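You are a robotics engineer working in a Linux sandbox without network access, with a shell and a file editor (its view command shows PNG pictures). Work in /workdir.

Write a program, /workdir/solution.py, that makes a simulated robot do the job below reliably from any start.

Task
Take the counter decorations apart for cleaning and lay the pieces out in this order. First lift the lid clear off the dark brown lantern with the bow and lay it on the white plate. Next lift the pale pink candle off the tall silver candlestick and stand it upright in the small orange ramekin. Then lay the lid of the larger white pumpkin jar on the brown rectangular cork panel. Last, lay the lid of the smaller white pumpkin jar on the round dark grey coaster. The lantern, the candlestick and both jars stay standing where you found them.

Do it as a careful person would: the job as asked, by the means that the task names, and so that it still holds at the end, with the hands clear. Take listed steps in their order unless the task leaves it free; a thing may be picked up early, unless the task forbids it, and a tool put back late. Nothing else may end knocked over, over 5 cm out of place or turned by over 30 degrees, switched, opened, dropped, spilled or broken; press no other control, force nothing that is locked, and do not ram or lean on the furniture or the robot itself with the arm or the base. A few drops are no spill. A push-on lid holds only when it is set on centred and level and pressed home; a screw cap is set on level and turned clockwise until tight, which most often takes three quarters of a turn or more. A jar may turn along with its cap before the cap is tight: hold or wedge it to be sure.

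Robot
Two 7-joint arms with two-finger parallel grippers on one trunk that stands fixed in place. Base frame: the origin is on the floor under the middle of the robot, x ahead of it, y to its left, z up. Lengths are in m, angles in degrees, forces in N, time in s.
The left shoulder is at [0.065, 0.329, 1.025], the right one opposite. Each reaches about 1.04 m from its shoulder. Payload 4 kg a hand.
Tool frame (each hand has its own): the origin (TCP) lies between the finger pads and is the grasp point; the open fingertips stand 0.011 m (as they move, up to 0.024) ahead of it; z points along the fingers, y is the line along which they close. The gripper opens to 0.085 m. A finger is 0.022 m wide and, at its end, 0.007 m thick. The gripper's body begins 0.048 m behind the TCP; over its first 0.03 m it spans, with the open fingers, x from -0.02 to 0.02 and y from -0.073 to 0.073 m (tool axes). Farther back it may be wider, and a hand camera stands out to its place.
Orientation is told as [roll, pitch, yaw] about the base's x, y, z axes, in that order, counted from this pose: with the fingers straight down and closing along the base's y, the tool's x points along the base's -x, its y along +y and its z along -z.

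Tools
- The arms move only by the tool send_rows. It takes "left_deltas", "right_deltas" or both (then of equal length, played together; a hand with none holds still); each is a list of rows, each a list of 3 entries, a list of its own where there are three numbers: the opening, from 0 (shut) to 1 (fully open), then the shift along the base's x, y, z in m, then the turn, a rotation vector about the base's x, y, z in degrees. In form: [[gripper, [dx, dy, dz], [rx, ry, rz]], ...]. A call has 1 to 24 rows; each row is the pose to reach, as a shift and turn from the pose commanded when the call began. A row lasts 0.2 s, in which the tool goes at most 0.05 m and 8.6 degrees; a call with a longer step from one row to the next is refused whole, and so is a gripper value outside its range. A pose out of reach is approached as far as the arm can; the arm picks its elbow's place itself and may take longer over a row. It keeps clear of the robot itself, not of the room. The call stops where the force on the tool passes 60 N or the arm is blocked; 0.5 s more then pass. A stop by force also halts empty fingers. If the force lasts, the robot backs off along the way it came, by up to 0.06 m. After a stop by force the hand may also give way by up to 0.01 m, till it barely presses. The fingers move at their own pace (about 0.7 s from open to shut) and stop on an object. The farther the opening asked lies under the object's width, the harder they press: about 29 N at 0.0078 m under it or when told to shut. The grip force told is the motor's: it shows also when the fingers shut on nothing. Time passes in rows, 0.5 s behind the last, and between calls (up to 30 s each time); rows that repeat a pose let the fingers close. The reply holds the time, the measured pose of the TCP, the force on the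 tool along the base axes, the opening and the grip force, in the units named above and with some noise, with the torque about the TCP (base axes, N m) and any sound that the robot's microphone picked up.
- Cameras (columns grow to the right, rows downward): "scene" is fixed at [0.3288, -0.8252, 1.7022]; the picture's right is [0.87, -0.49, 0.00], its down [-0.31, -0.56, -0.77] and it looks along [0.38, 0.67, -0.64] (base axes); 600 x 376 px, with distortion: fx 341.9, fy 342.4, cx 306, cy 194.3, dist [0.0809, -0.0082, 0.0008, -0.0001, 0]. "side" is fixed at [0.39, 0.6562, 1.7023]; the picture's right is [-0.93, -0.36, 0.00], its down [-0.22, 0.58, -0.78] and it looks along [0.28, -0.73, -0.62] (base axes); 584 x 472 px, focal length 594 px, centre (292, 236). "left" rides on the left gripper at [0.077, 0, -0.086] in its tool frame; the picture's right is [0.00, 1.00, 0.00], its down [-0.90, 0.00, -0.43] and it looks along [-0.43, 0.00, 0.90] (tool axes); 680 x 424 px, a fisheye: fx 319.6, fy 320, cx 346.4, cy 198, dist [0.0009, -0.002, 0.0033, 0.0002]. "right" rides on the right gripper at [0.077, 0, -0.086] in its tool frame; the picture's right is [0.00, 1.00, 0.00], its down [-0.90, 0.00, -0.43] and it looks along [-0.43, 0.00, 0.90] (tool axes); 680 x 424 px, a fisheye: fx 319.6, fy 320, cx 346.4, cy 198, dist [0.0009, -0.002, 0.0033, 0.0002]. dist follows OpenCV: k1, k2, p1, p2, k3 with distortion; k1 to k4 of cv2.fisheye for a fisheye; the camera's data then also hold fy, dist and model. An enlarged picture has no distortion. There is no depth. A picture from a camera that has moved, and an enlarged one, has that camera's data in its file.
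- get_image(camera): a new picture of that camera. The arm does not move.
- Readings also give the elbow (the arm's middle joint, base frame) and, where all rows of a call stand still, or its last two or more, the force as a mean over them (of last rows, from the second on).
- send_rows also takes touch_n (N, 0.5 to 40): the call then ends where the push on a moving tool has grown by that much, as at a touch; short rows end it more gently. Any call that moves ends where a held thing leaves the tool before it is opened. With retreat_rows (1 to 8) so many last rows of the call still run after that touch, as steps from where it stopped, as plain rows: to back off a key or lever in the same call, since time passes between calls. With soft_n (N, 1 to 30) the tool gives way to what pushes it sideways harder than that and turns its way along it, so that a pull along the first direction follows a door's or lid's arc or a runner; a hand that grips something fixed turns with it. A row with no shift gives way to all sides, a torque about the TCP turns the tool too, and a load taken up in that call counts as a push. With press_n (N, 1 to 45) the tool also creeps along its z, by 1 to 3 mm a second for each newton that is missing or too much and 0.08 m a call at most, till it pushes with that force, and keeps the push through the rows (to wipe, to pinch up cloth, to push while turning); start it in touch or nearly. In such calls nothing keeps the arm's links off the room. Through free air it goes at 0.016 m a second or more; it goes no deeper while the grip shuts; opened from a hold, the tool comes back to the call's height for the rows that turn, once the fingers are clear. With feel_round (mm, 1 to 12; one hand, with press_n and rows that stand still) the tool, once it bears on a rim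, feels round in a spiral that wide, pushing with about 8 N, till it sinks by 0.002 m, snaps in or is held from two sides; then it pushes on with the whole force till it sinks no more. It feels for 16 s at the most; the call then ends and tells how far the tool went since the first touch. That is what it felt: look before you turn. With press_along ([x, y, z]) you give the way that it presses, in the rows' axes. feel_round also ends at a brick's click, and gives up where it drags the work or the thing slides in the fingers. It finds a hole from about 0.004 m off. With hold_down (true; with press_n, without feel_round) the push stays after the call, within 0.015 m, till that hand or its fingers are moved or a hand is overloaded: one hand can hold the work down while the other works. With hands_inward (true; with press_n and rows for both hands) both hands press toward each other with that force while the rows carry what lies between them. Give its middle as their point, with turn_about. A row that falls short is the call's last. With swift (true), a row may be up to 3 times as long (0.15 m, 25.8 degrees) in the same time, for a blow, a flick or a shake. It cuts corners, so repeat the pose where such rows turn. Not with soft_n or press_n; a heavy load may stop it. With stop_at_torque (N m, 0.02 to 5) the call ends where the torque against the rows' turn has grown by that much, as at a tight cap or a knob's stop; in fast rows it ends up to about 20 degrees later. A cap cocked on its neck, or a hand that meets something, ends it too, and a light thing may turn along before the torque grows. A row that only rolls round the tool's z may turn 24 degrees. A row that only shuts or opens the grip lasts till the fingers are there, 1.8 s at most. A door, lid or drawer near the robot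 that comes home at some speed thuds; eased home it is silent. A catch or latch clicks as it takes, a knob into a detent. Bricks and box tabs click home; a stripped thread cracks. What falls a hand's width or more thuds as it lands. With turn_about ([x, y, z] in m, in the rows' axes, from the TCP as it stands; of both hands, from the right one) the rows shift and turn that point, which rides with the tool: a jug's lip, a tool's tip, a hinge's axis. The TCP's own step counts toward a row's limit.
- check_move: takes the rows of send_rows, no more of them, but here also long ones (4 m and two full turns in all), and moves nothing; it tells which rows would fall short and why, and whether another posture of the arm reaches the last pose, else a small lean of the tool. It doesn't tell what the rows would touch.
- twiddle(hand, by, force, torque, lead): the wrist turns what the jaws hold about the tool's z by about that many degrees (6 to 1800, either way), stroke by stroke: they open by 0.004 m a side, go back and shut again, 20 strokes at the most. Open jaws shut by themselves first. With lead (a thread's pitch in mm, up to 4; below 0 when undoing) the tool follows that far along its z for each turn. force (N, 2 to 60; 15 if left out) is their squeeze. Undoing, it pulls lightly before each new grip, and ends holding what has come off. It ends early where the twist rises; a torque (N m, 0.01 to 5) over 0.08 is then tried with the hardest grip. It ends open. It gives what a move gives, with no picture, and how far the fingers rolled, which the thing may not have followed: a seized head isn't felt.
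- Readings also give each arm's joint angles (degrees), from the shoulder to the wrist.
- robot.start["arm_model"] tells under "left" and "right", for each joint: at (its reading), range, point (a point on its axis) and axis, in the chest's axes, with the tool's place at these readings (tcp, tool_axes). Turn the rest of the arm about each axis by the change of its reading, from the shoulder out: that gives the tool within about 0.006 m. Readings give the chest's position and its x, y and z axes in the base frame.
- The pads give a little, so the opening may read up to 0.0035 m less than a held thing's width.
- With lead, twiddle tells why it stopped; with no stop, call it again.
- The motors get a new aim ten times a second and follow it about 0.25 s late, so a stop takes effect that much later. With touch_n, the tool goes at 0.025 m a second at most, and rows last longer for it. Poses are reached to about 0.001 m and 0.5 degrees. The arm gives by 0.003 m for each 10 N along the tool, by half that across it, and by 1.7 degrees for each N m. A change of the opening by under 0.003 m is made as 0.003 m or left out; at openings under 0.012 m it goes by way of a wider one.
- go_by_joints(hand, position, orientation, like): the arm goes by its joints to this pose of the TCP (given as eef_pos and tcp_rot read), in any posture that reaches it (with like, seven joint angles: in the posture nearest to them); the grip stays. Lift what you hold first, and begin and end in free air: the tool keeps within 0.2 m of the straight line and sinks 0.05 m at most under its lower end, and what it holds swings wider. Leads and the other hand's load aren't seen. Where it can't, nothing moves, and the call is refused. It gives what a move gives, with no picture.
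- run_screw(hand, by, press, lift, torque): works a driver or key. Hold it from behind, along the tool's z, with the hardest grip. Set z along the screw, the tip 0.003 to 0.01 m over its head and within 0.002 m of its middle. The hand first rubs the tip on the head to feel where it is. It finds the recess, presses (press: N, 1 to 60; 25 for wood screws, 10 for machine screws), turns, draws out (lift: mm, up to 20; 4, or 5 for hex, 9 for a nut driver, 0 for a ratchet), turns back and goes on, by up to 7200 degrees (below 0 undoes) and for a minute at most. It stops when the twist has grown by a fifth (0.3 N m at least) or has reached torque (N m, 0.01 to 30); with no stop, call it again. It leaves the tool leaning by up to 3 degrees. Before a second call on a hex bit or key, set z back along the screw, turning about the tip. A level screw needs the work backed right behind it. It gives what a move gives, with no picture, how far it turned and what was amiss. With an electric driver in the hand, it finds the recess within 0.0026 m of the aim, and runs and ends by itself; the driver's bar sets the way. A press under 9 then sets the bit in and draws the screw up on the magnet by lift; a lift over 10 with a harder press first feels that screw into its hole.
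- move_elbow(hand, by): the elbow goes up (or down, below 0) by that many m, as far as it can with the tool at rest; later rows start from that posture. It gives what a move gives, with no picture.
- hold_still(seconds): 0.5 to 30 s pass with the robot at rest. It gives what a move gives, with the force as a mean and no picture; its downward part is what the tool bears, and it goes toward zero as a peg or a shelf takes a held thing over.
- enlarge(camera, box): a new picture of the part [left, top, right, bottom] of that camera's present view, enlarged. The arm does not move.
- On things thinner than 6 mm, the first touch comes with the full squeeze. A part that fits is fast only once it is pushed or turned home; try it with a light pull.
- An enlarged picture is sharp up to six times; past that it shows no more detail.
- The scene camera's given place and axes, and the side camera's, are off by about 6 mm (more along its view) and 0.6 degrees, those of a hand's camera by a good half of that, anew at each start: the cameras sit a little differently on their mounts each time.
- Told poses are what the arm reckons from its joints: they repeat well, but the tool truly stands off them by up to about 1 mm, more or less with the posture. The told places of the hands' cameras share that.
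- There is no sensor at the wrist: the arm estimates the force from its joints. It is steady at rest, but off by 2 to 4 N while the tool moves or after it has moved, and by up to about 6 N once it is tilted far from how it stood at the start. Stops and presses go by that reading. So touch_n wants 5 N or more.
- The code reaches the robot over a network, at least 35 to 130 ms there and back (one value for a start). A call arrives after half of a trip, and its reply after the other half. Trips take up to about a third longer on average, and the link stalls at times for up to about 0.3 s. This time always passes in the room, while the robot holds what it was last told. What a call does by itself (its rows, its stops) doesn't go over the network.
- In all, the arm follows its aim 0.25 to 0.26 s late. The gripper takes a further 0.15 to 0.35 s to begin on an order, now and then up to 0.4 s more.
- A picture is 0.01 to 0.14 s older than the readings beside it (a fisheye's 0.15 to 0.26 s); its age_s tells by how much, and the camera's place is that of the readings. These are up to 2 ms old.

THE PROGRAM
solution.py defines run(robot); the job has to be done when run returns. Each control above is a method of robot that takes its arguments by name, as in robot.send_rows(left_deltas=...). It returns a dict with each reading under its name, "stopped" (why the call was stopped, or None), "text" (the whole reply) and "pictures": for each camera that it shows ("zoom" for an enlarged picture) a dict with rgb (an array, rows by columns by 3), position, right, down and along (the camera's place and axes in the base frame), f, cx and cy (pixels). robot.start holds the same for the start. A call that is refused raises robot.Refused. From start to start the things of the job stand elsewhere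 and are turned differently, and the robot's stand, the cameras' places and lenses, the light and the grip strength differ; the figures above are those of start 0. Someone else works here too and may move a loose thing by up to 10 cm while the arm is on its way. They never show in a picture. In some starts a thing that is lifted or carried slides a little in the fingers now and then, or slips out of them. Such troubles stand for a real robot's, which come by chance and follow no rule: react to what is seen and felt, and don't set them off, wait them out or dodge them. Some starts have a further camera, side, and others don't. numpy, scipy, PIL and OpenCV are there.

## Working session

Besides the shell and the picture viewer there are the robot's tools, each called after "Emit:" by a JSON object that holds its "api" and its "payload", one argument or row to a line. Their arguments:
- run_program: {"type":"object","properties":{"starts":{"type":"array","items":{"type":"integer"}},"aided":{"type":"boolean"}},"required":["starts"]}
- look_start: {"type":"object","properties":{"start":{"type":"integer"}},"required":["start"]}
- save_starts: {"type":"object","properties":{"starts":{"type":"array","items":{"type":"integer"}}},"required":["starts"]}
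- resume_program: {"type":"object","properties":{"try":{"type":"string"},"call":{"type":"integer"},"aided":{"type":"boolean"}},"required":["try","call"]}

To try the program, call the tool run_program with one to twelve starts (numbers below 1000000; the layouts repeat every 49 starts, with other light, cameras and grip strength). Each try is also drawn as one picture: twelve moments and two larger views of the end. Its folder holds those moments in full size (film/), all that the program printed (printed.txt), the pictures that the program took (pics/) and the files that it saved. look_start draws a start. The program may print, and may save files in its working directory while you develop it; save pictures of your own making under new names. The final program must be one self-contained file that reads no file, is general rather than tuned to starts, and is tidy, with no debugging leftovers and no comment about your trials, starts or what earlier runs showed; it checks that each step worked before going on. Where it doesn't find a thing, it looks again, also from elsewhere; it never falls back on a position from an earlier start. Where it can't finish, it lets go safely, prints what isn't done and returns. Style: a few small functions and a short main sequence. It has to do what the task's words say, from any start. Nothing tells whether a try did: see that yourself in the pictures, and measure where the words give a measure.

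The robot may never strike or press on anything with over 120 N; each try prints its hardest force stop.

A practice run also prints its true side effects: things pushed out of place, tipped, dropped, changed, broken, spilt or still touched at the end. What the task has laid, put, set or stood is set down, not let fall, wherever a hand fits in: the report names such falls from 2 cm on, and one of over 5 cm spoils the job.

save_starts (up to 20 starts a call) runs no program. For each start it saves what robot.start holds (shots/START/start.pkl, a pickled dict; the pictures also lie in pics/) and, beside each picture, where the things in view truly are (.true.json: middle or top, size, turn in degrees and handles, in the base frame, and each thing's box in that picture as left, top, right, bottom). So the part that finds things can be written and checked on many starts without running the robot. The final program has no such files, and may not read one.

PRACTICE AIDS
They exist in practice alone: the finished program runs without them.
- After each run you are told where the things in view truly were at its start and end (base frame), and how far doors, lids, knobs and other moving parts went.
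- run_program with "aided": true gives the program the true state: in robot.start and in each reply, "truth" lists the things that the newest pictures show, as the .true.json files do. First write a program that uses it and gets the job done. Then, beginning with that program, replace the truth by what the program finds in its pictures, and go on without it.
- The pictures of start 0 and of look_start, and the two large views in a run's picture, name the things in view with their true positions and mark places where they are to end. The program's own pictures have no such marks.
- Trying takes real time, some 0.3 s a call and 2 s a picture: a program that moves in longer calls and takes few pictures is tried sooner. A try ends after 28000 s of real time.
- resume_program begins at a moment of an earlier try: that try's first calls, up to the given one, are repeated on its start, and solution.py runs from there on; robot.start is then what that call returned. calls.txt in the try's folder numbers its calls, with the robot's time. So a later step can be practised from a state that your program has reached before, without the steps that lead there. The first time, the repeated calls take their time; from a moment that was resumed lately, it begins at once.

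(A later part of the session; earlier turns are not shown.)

View /workdir/runs/065_start228246/film.png

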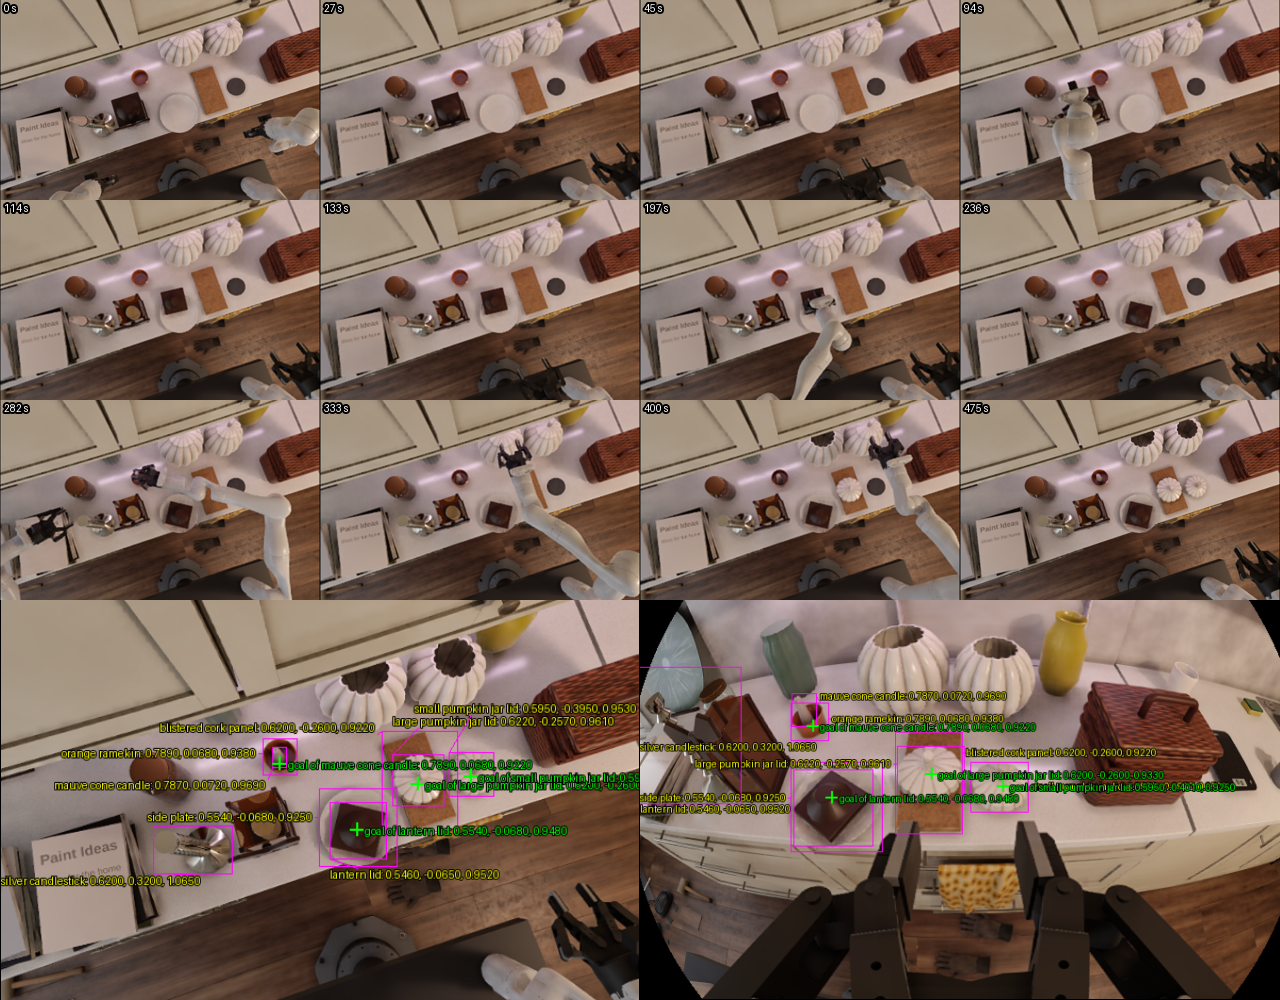

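View /workdir/runs/065_start686619/film.png

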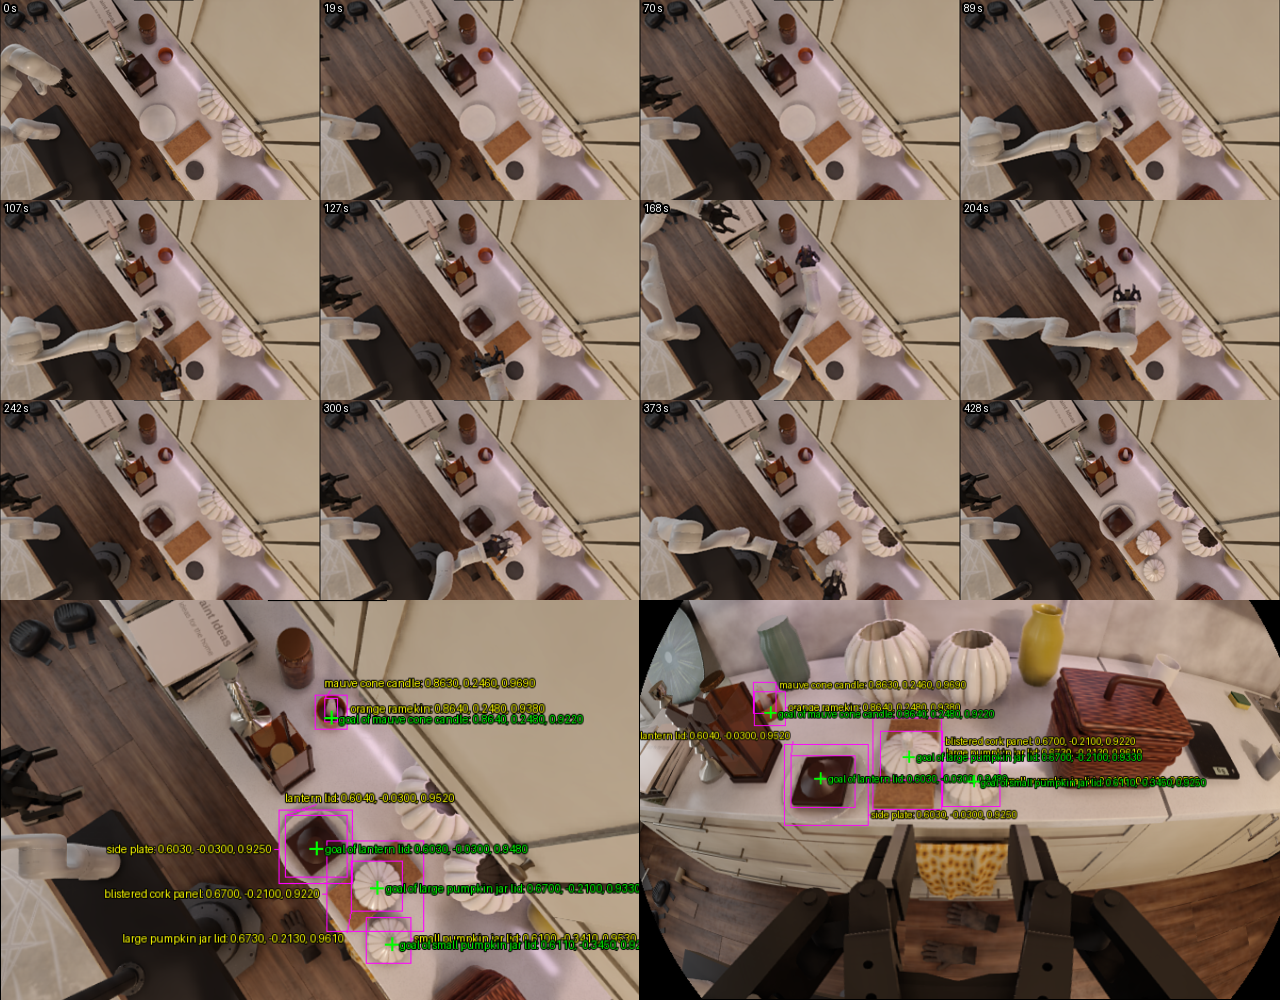

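View /workdir/runs/065_start969557/film.png

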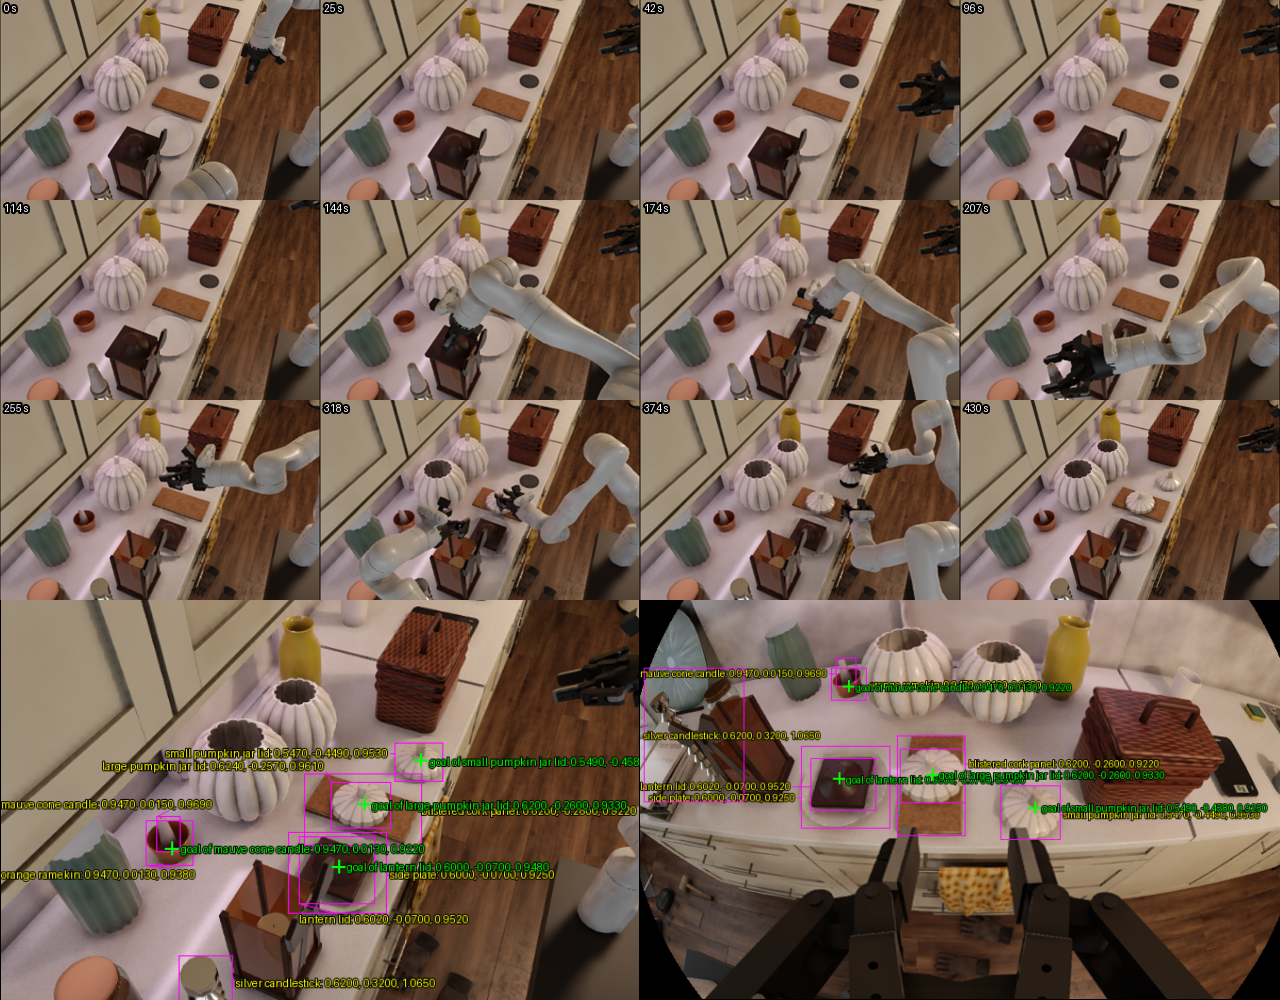

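View /workdir/runs/065_start284585/film.png

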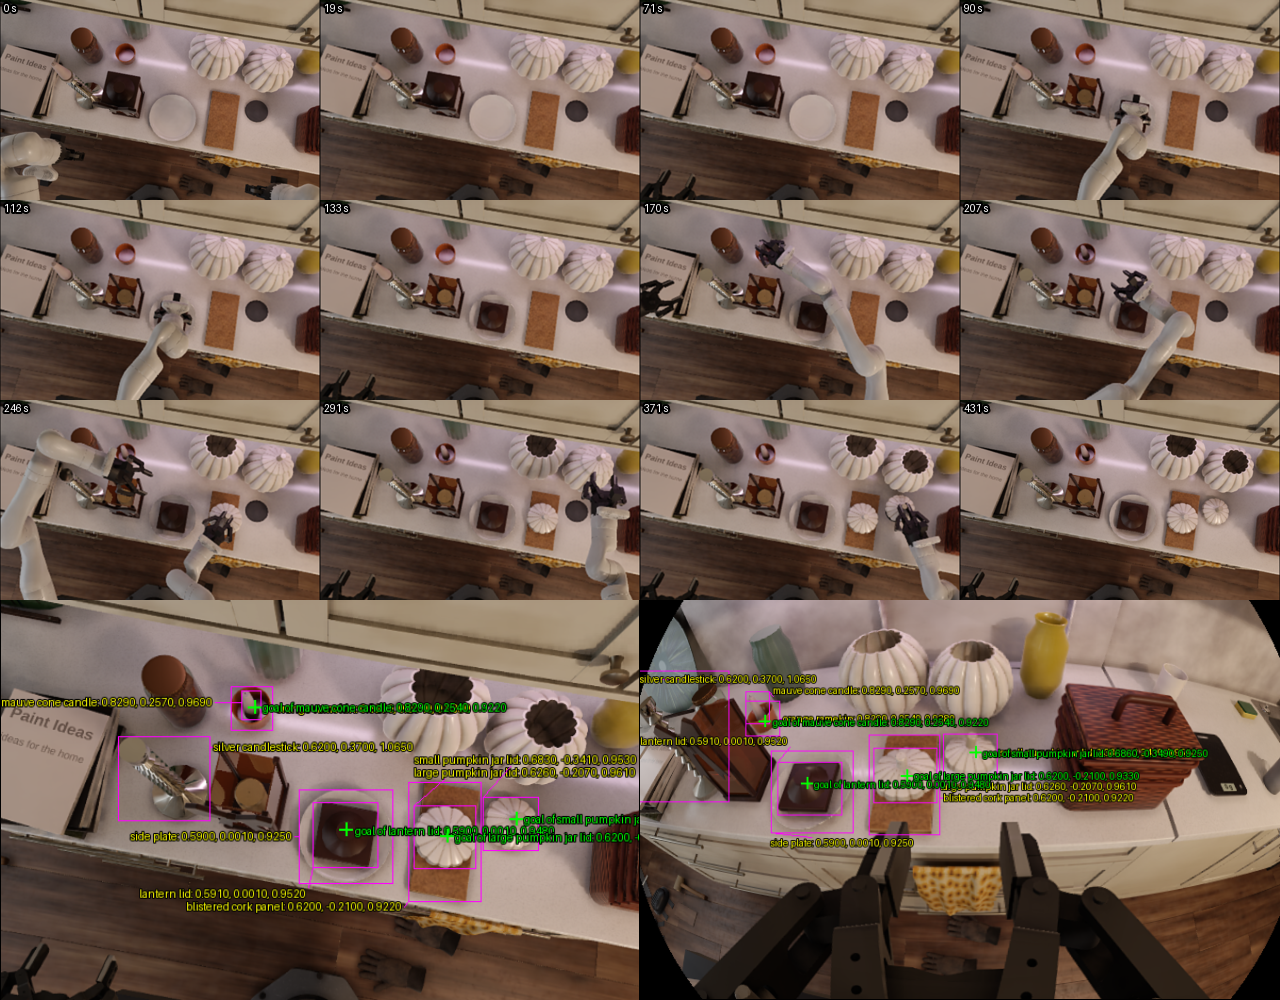

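View /workdir/runs/065_start756049/film.png

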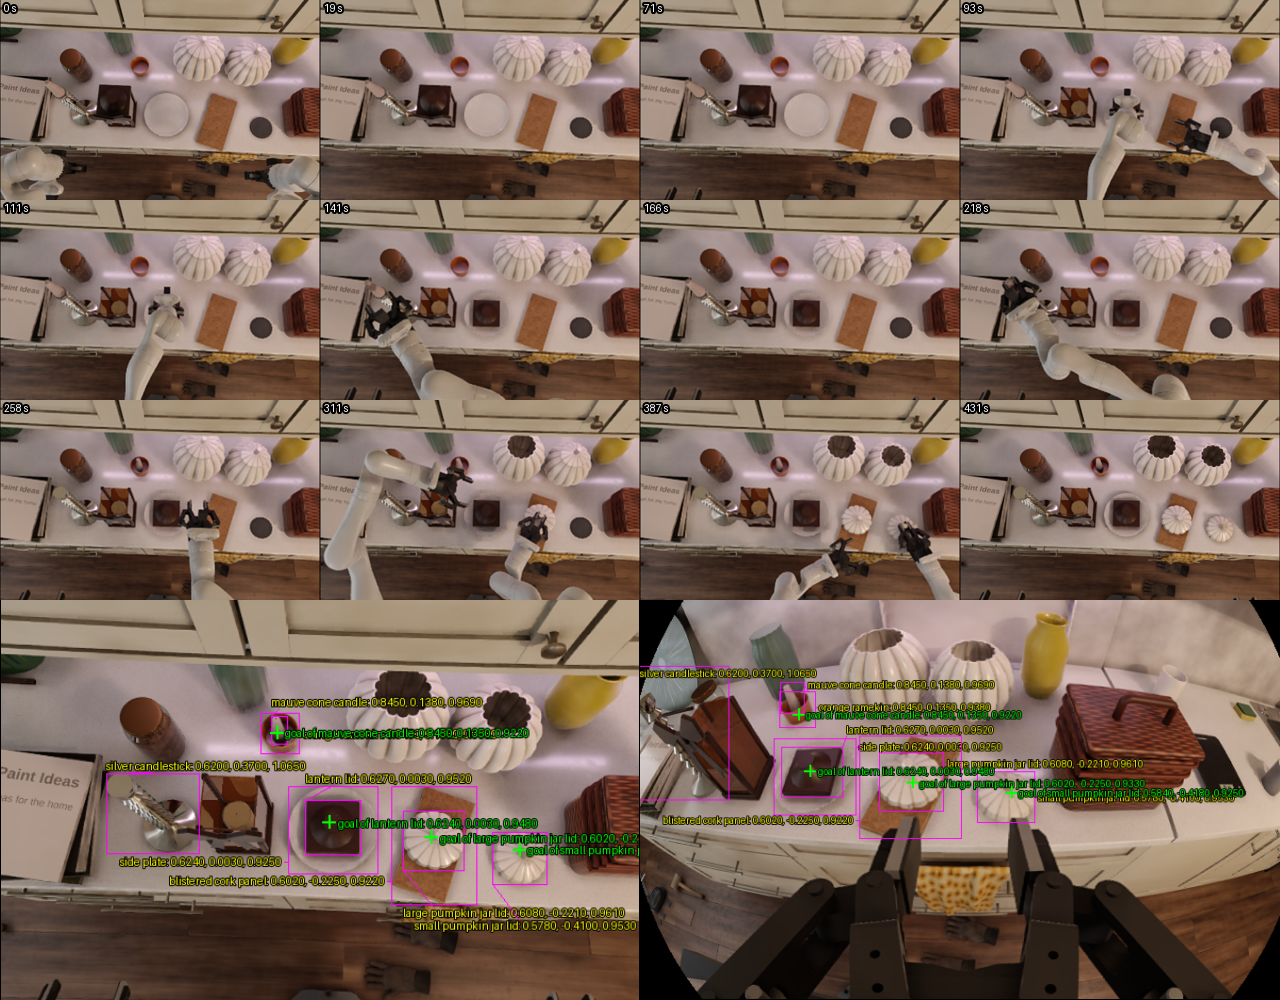

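View /workdir/runs/065_start270624/film.png

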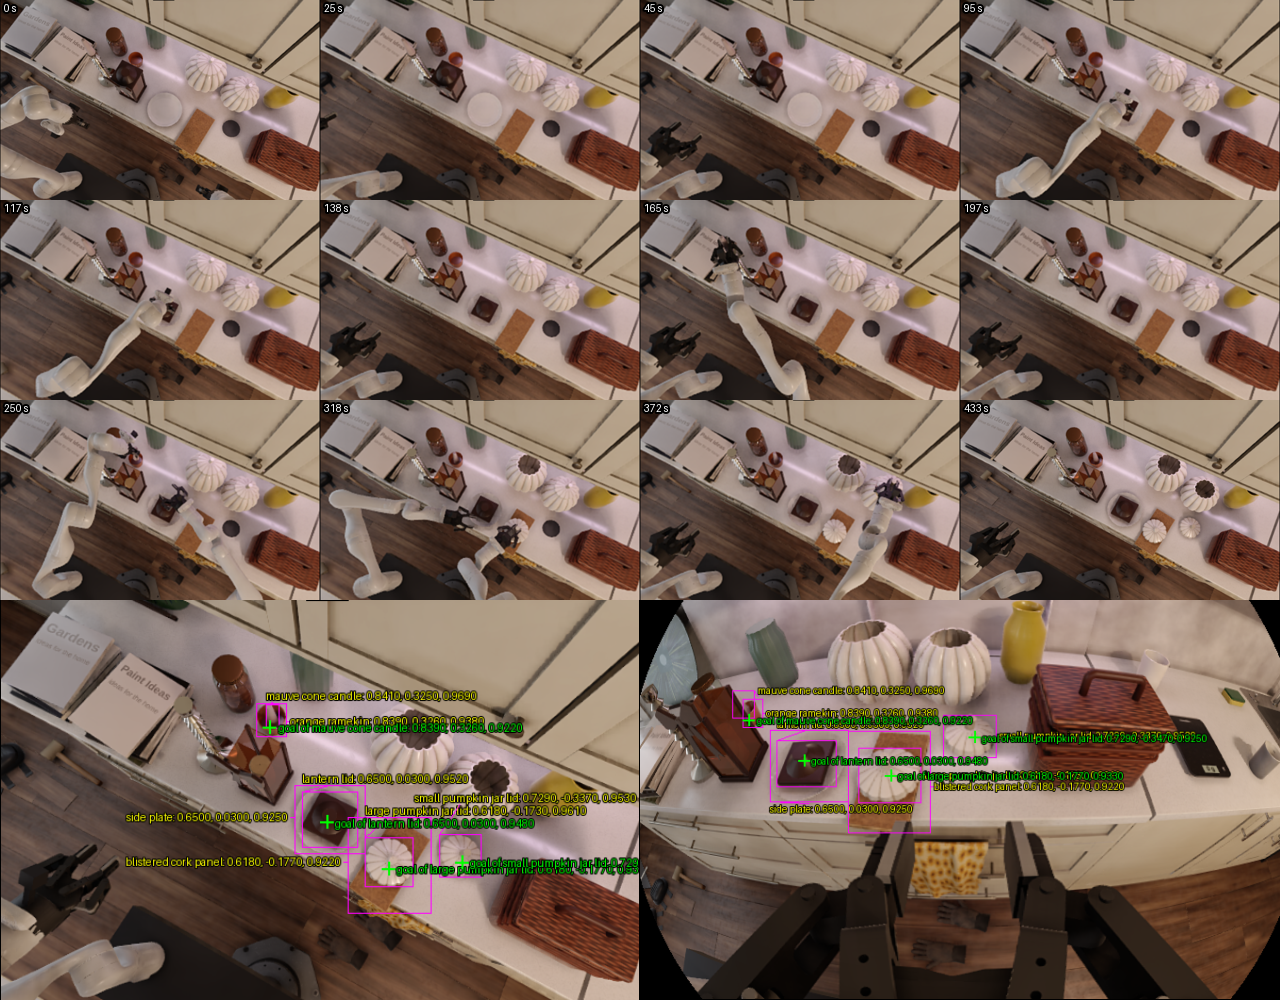

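```bash
cd /workdir; for s in 228246 686619 969557 284585; do echo "== $s"; d=runs/065_start$s; cmp $d/solution.py solution.py && echo same-file; grep -n -i -B1 -A1 "left the tool" $d/calls.txt | cut -c1-260; done; head -5 runs/065_start686619/calls.txt | cut -c1-200
```

```text
== 228246
same-file
== 686619
same-file
== 969557
same-file
== 284585
same-file
1 6.9 s go_by_joints
2 13.7 s go_by_joints
3 14.4 s send_rows
4 15.8 s send_rows
5 16.8 s hold_still
```

```bash
cd /workdir; echo "--- leftovers:"; grep -n -i -E "truth|open\(|pickle|imwrite|\.save|debug|todo|trial|start [0-9]|sleep|import " solution.py; echo "--- comments:"; grep -n "#" solution.py | cut -c1-170; echo "--- tail:"; tail -150 solution.py
```

```text
--- leftovers:
13:from collections import namedtuple
15:import cv2
16:import numpy as np
17:from scipy.optimize import least_squares
18:from scipy.spatial.distance import cdist
19:from scipy.spatial.transform import Rotation
--- comments:
24:# A shape is a rectangle with the half sides core, swollen by a profile of (radius, height).
25:# colour: log brightness, red less green and green less blue, against the white counter.
26:# least: the fit from which it counts as seen. seat: the height at which a piece rests on it.
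27:# rims: the profile's corners that show as edges. ribs: how many grooves run up its side.
56:# What stands out from a thing, and how far along the thing's heading.
85:# ---------------------------------------------------------------- geometry
181:# ---------------------------------------------------------------- seeing
182:# Things are found by laying their outlines over the pictures at many places.
185:DARKEST = -1.2  # a dark thing in a shadow counts as no darker than this
350:# ---------------------------------------------------------------- moving
351:# Moves are tried out on a model of the arm and of the counter before they are sent.
356:LINK_RADII = [0.05, 0.05, 0.06, 0.065, 0.06, 0.05, 0.05, 0.05, 0.05]  # from mid upper arm to the wrist
519:                self.cell.call("hold_still", seconds=1)  # a stretched arm lags behind its rows
541:# ---------------------------------------------------------------- knowing where things are
547:# The share of its least fit that a thing needs just where it is expected, and if it may lie anyhow.
551:# The ways a thing can lie, as changes to its upright place.
713:# ---------------------------------------------------------------- the job
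715:# tilts: of the hand in the grip. corner: where the pads' lowest corner grips, beyond the piece's
716:# axis and above its foot. width, give: of a sound grip, and by how much that may vary.
717:# lean, play: how far the piece may be set down aslant and off centre, to make room for the hand.
718:# approach: where the way into the grip begins, back along the fingers and then up.
726:# Where the right hand cannot get round the lantern with the candle, the left one reaches over it.
729:# A piece in the hand: where it stood, the poses by which it was taken, the first width of the
730:# grip, and in the tool's axes its foot and the balls that cover its rim.
733:CORNER_PER_DEGREE = (-0.0003, 0.0001)  # how that corner's spot moves back and up as a grip gets steeper
768:    for _ in range(2):  # an early touch may be a mere drift of the force reading, so it is tried twice
--- tail:
    arm.go(lifted, 0.005)
    check_grip(arm, arm.hold.width, step.give)


def watch(cell, name, watcher):
    """Find a target at or near its place with the idle hand's camera; say whether it has stayed there."""
    for headings in (-100, 100), (-45, 0), (0, 45):
        view = look_at(watcher, cell.places[name][:3] + 0.03 * UP, headings, 30)
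        place, share = cell.guess(name, [view], cell.places[name], MOVED_BY)
        stayed = apart(place, cell.places[name]) < 0.012
        if share > (EXPECTED if stayed else 1):
            cell.places[name] = place
            return stayed
    raise Trouble(f"the {name} is not where it should be")


def put(cell, step, arm):
    """Carry the piece to its target and set it down; break off and say so if the target has moved."""
    target, hold, watcher = THINGS[step.target], arm.hold, cell.other(arm)

    def legs(params):
        heading, lean, dx, dy = params.T
        spot = cell.places[step.target][:3] + np.c_[dx, dy, np.full_like(dx, target.seat)]
        down = bringing(hold.foot, spot, heading, hold.grip[4] + lean)
        return np.stack([shifted(down, max(0.036, extent(target)[1] + 0.02) * UP), down], 1)
    most = np.array([90, step.lean, step.play, step.play])
    params = arm.choose(legs, np.c_[-most, most], lambda params: ((params / most) ** 2).sum(1), [step.target])
    arm.travel(legs(params)[0, 0])
    arm.lift_elbow()
    if not watch(cell, step.target, watcher):
        rest(watcher)
        return False
    hover, down = legs(params)[0]
    arm.go(hover)
    check_grip(arm, hold.width, 0.008)
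    if lower(arm, down) > 0.03:
        raise Trouble(f"the {step.piece} met something above the {step.target}")
    check_grip(arm, hold.width, 0.008)
    release(arm, shifted(hover, 0.015 * UP))
    return True


def pinch_rim(cell, step, arm):
    """Grip and lift a lid that lies on its back; it swings into line with the pads.

    A square lid is taken by any corner. A round one rests on its stem and is taken on its
    raised side, or up to swing degrees round from there. The spot lies at radius and level.
    """
    place, shape = cell.places[step.piece], THINGS[step.piece]
    if any(shape.core):
        radius, level, lean, swing, sides = 0.074, 0.002, 180, 5, 2 * place[5] - place[3] + np.arange(45, 360, 90)
    else:
        radius, level, lean, swing, sides = extent(shape)[0], 0.012, place[4], 75, place[5:]

    def legs(params):
        hand, toward, (tilt, steeper, aside) = np.sign(params[:, 0]), sides[params[:, 1].astype(int)], params[:, 2:].T
        heading = (toward - 90 * hand + 180) % 360 - 180
        middle = place[:3] + level * place_axes(place)[2]
        rim = bringing((0, 0, radius - 0.01), middle, heading, tilt, hand * (90 - lean))
        grip = bringing((0, 0, 0.015), rim[:, :3], heading + aside, tilt, hand * (90 - lean + steeper))
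        return np.stack([backed(grip, 0.04), grip, shifted(grip, 0.04 * UP)], 1)
    arm.set_opening(0.04)
    ranges = [(-1, 1.01), (0, len(sides) - 0.01), (-swing, swing), (-5, min(lean - 100, 35)), (-15, 15)]
    params = arm.choose(legs, ranges, lambda params: ((params[:, 3:] / 10) ** 2).sum(1), [step.piece, step.target])
    entry, grip, lifted = way = legs(params)[0]
    arm.travel(entry)
    arm.go(grip, 0.008)
    toward = grip[3] + 90 * np.sign(params[0, 0])
    in_line = np.r_[backed(grip, -radius - 0.005)[:3], toward + 45, lean - params[0, 3], toward]
    cell.places[step.piece] = shifted(in_line, -0.01 * place_axes(in_line)[2])
    take_hold(arm, step.piece, way)
    check_grip(arm, 0.021, 0.005)
    arm.go(lifted, 0.005)
    check_grip(arm, 0.018, 0.01)


def lay_over(cell, step, arm):
    """Turn a pinched lid the right way up, stand its far rim on the target and let it slide off the finger."""
    side = -np.sign(arm.hold.grip[5])

    def legs(params):
        turn, lean, dx, dy = params.T
        height = THINGS[step.target].seat + extent(THINGS[step.piece])[0] * np.sin(np.radians(lean))
        spot = cell.places[step.target][:3] + np.c_[dx, dy, height]
        down = bringing(arm.hold.foot, spot, turn - 90 * side, 0, side * (90 - lean))
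        return np.stack([shifted(down, 0.04 * UP), down, backed(down, 0.055)], 1)
    ranges = [(-60, 60), (20, 32), (-0.01, 0.03), (-0.03, 0.03)]
    hover, down, clear = legs(arm.choose(legs, ranges, lambda params: params[:, 1] / 3, [step.target]))[0]
    arm.travel(hover)
    lower(arm, down)
    release(arm, clear - (0, 0, 0, 0, 0, 25 * side))


def withdraw(cell):
    """Put back what a hand still holds, and bring both hands to rest."""
    for arm in sorted(cell.arms.values(), key=lambda arm: (bool(arm.hold), arm.pose[0])):
        hold = arm.hold
        if hold:
            cell.call("hold_still", seconds=1)
            if arm.read("width") > 0.008:
                if apart(arm.pose, hold.grip) > 0.005:
                    arm.travel(hold.lifted)
                lower(arm, hold.grip)
                release(arm, hold.entry)
            else:
                cell.places[hold.piece], arm.hold = hold.place, None
                cell.lost_over[hold.piece] = np.r_[arm.pose[:2], COUNTER]
        rest(arm)


def carry_out(cell, step):
    """Move one piece, and once the hands are clear of it, see that it lies on its target."""
    arm = cell.arms[step.side]
    pick(cell, step, arm)
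    if not any(put(cell, step, arm) for _ in range(3)):
        raise Trouble(f"the {step.target} does not stay in its place")
    withdraw(cell)
    target = cell.places[step.target]
    cell.places[step.piece][2] = target[2] + THINGS[step.target].seat
    view = look_at(cell.nearer_arm(target), target[:3] + 0.03 * UP, (-70, 70), 50)
    if not cell.confirm(step.piece, view) or apart(cell.places[step.piece], target) > 0.025:
        raise Trouble(f"the {step.piece} is not seen on the {step.target}")


def work(cell, steps):
    """Look afresh; then turn an overturned lid back over, or else do the steps that are left."""
    withdraw(cell)
    take_stock(cell, steps)
    if cell.places[steps[0].piece][4] > 90:
        pinch_rim(cell, steps[0], cell.arms[steps[0].side])
        lay_over(cell, steps[0], cell.arms[steps[0].side])
        return
    while steps:
        try:
            carry_out(cell, steps[0])
        except NoRoom:
            steps[0] = OTHER_WAY.get(steps[0], steps[0])
            raise
        steps.pop(0)
        withdraw(cell)


def run(robot):
    cell, steps = Cell(robot), list(STEPS)
    for _ in range(ATTEMPTS):
        if steps and cell.vain_searches < SEARCHES:
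            attempt(work, cell, steps)
    attempt(withdraw, cell)
    for step in steps:
        print(f"Not done: the {step.piece} has not been laid out on the {step.target}.")
```

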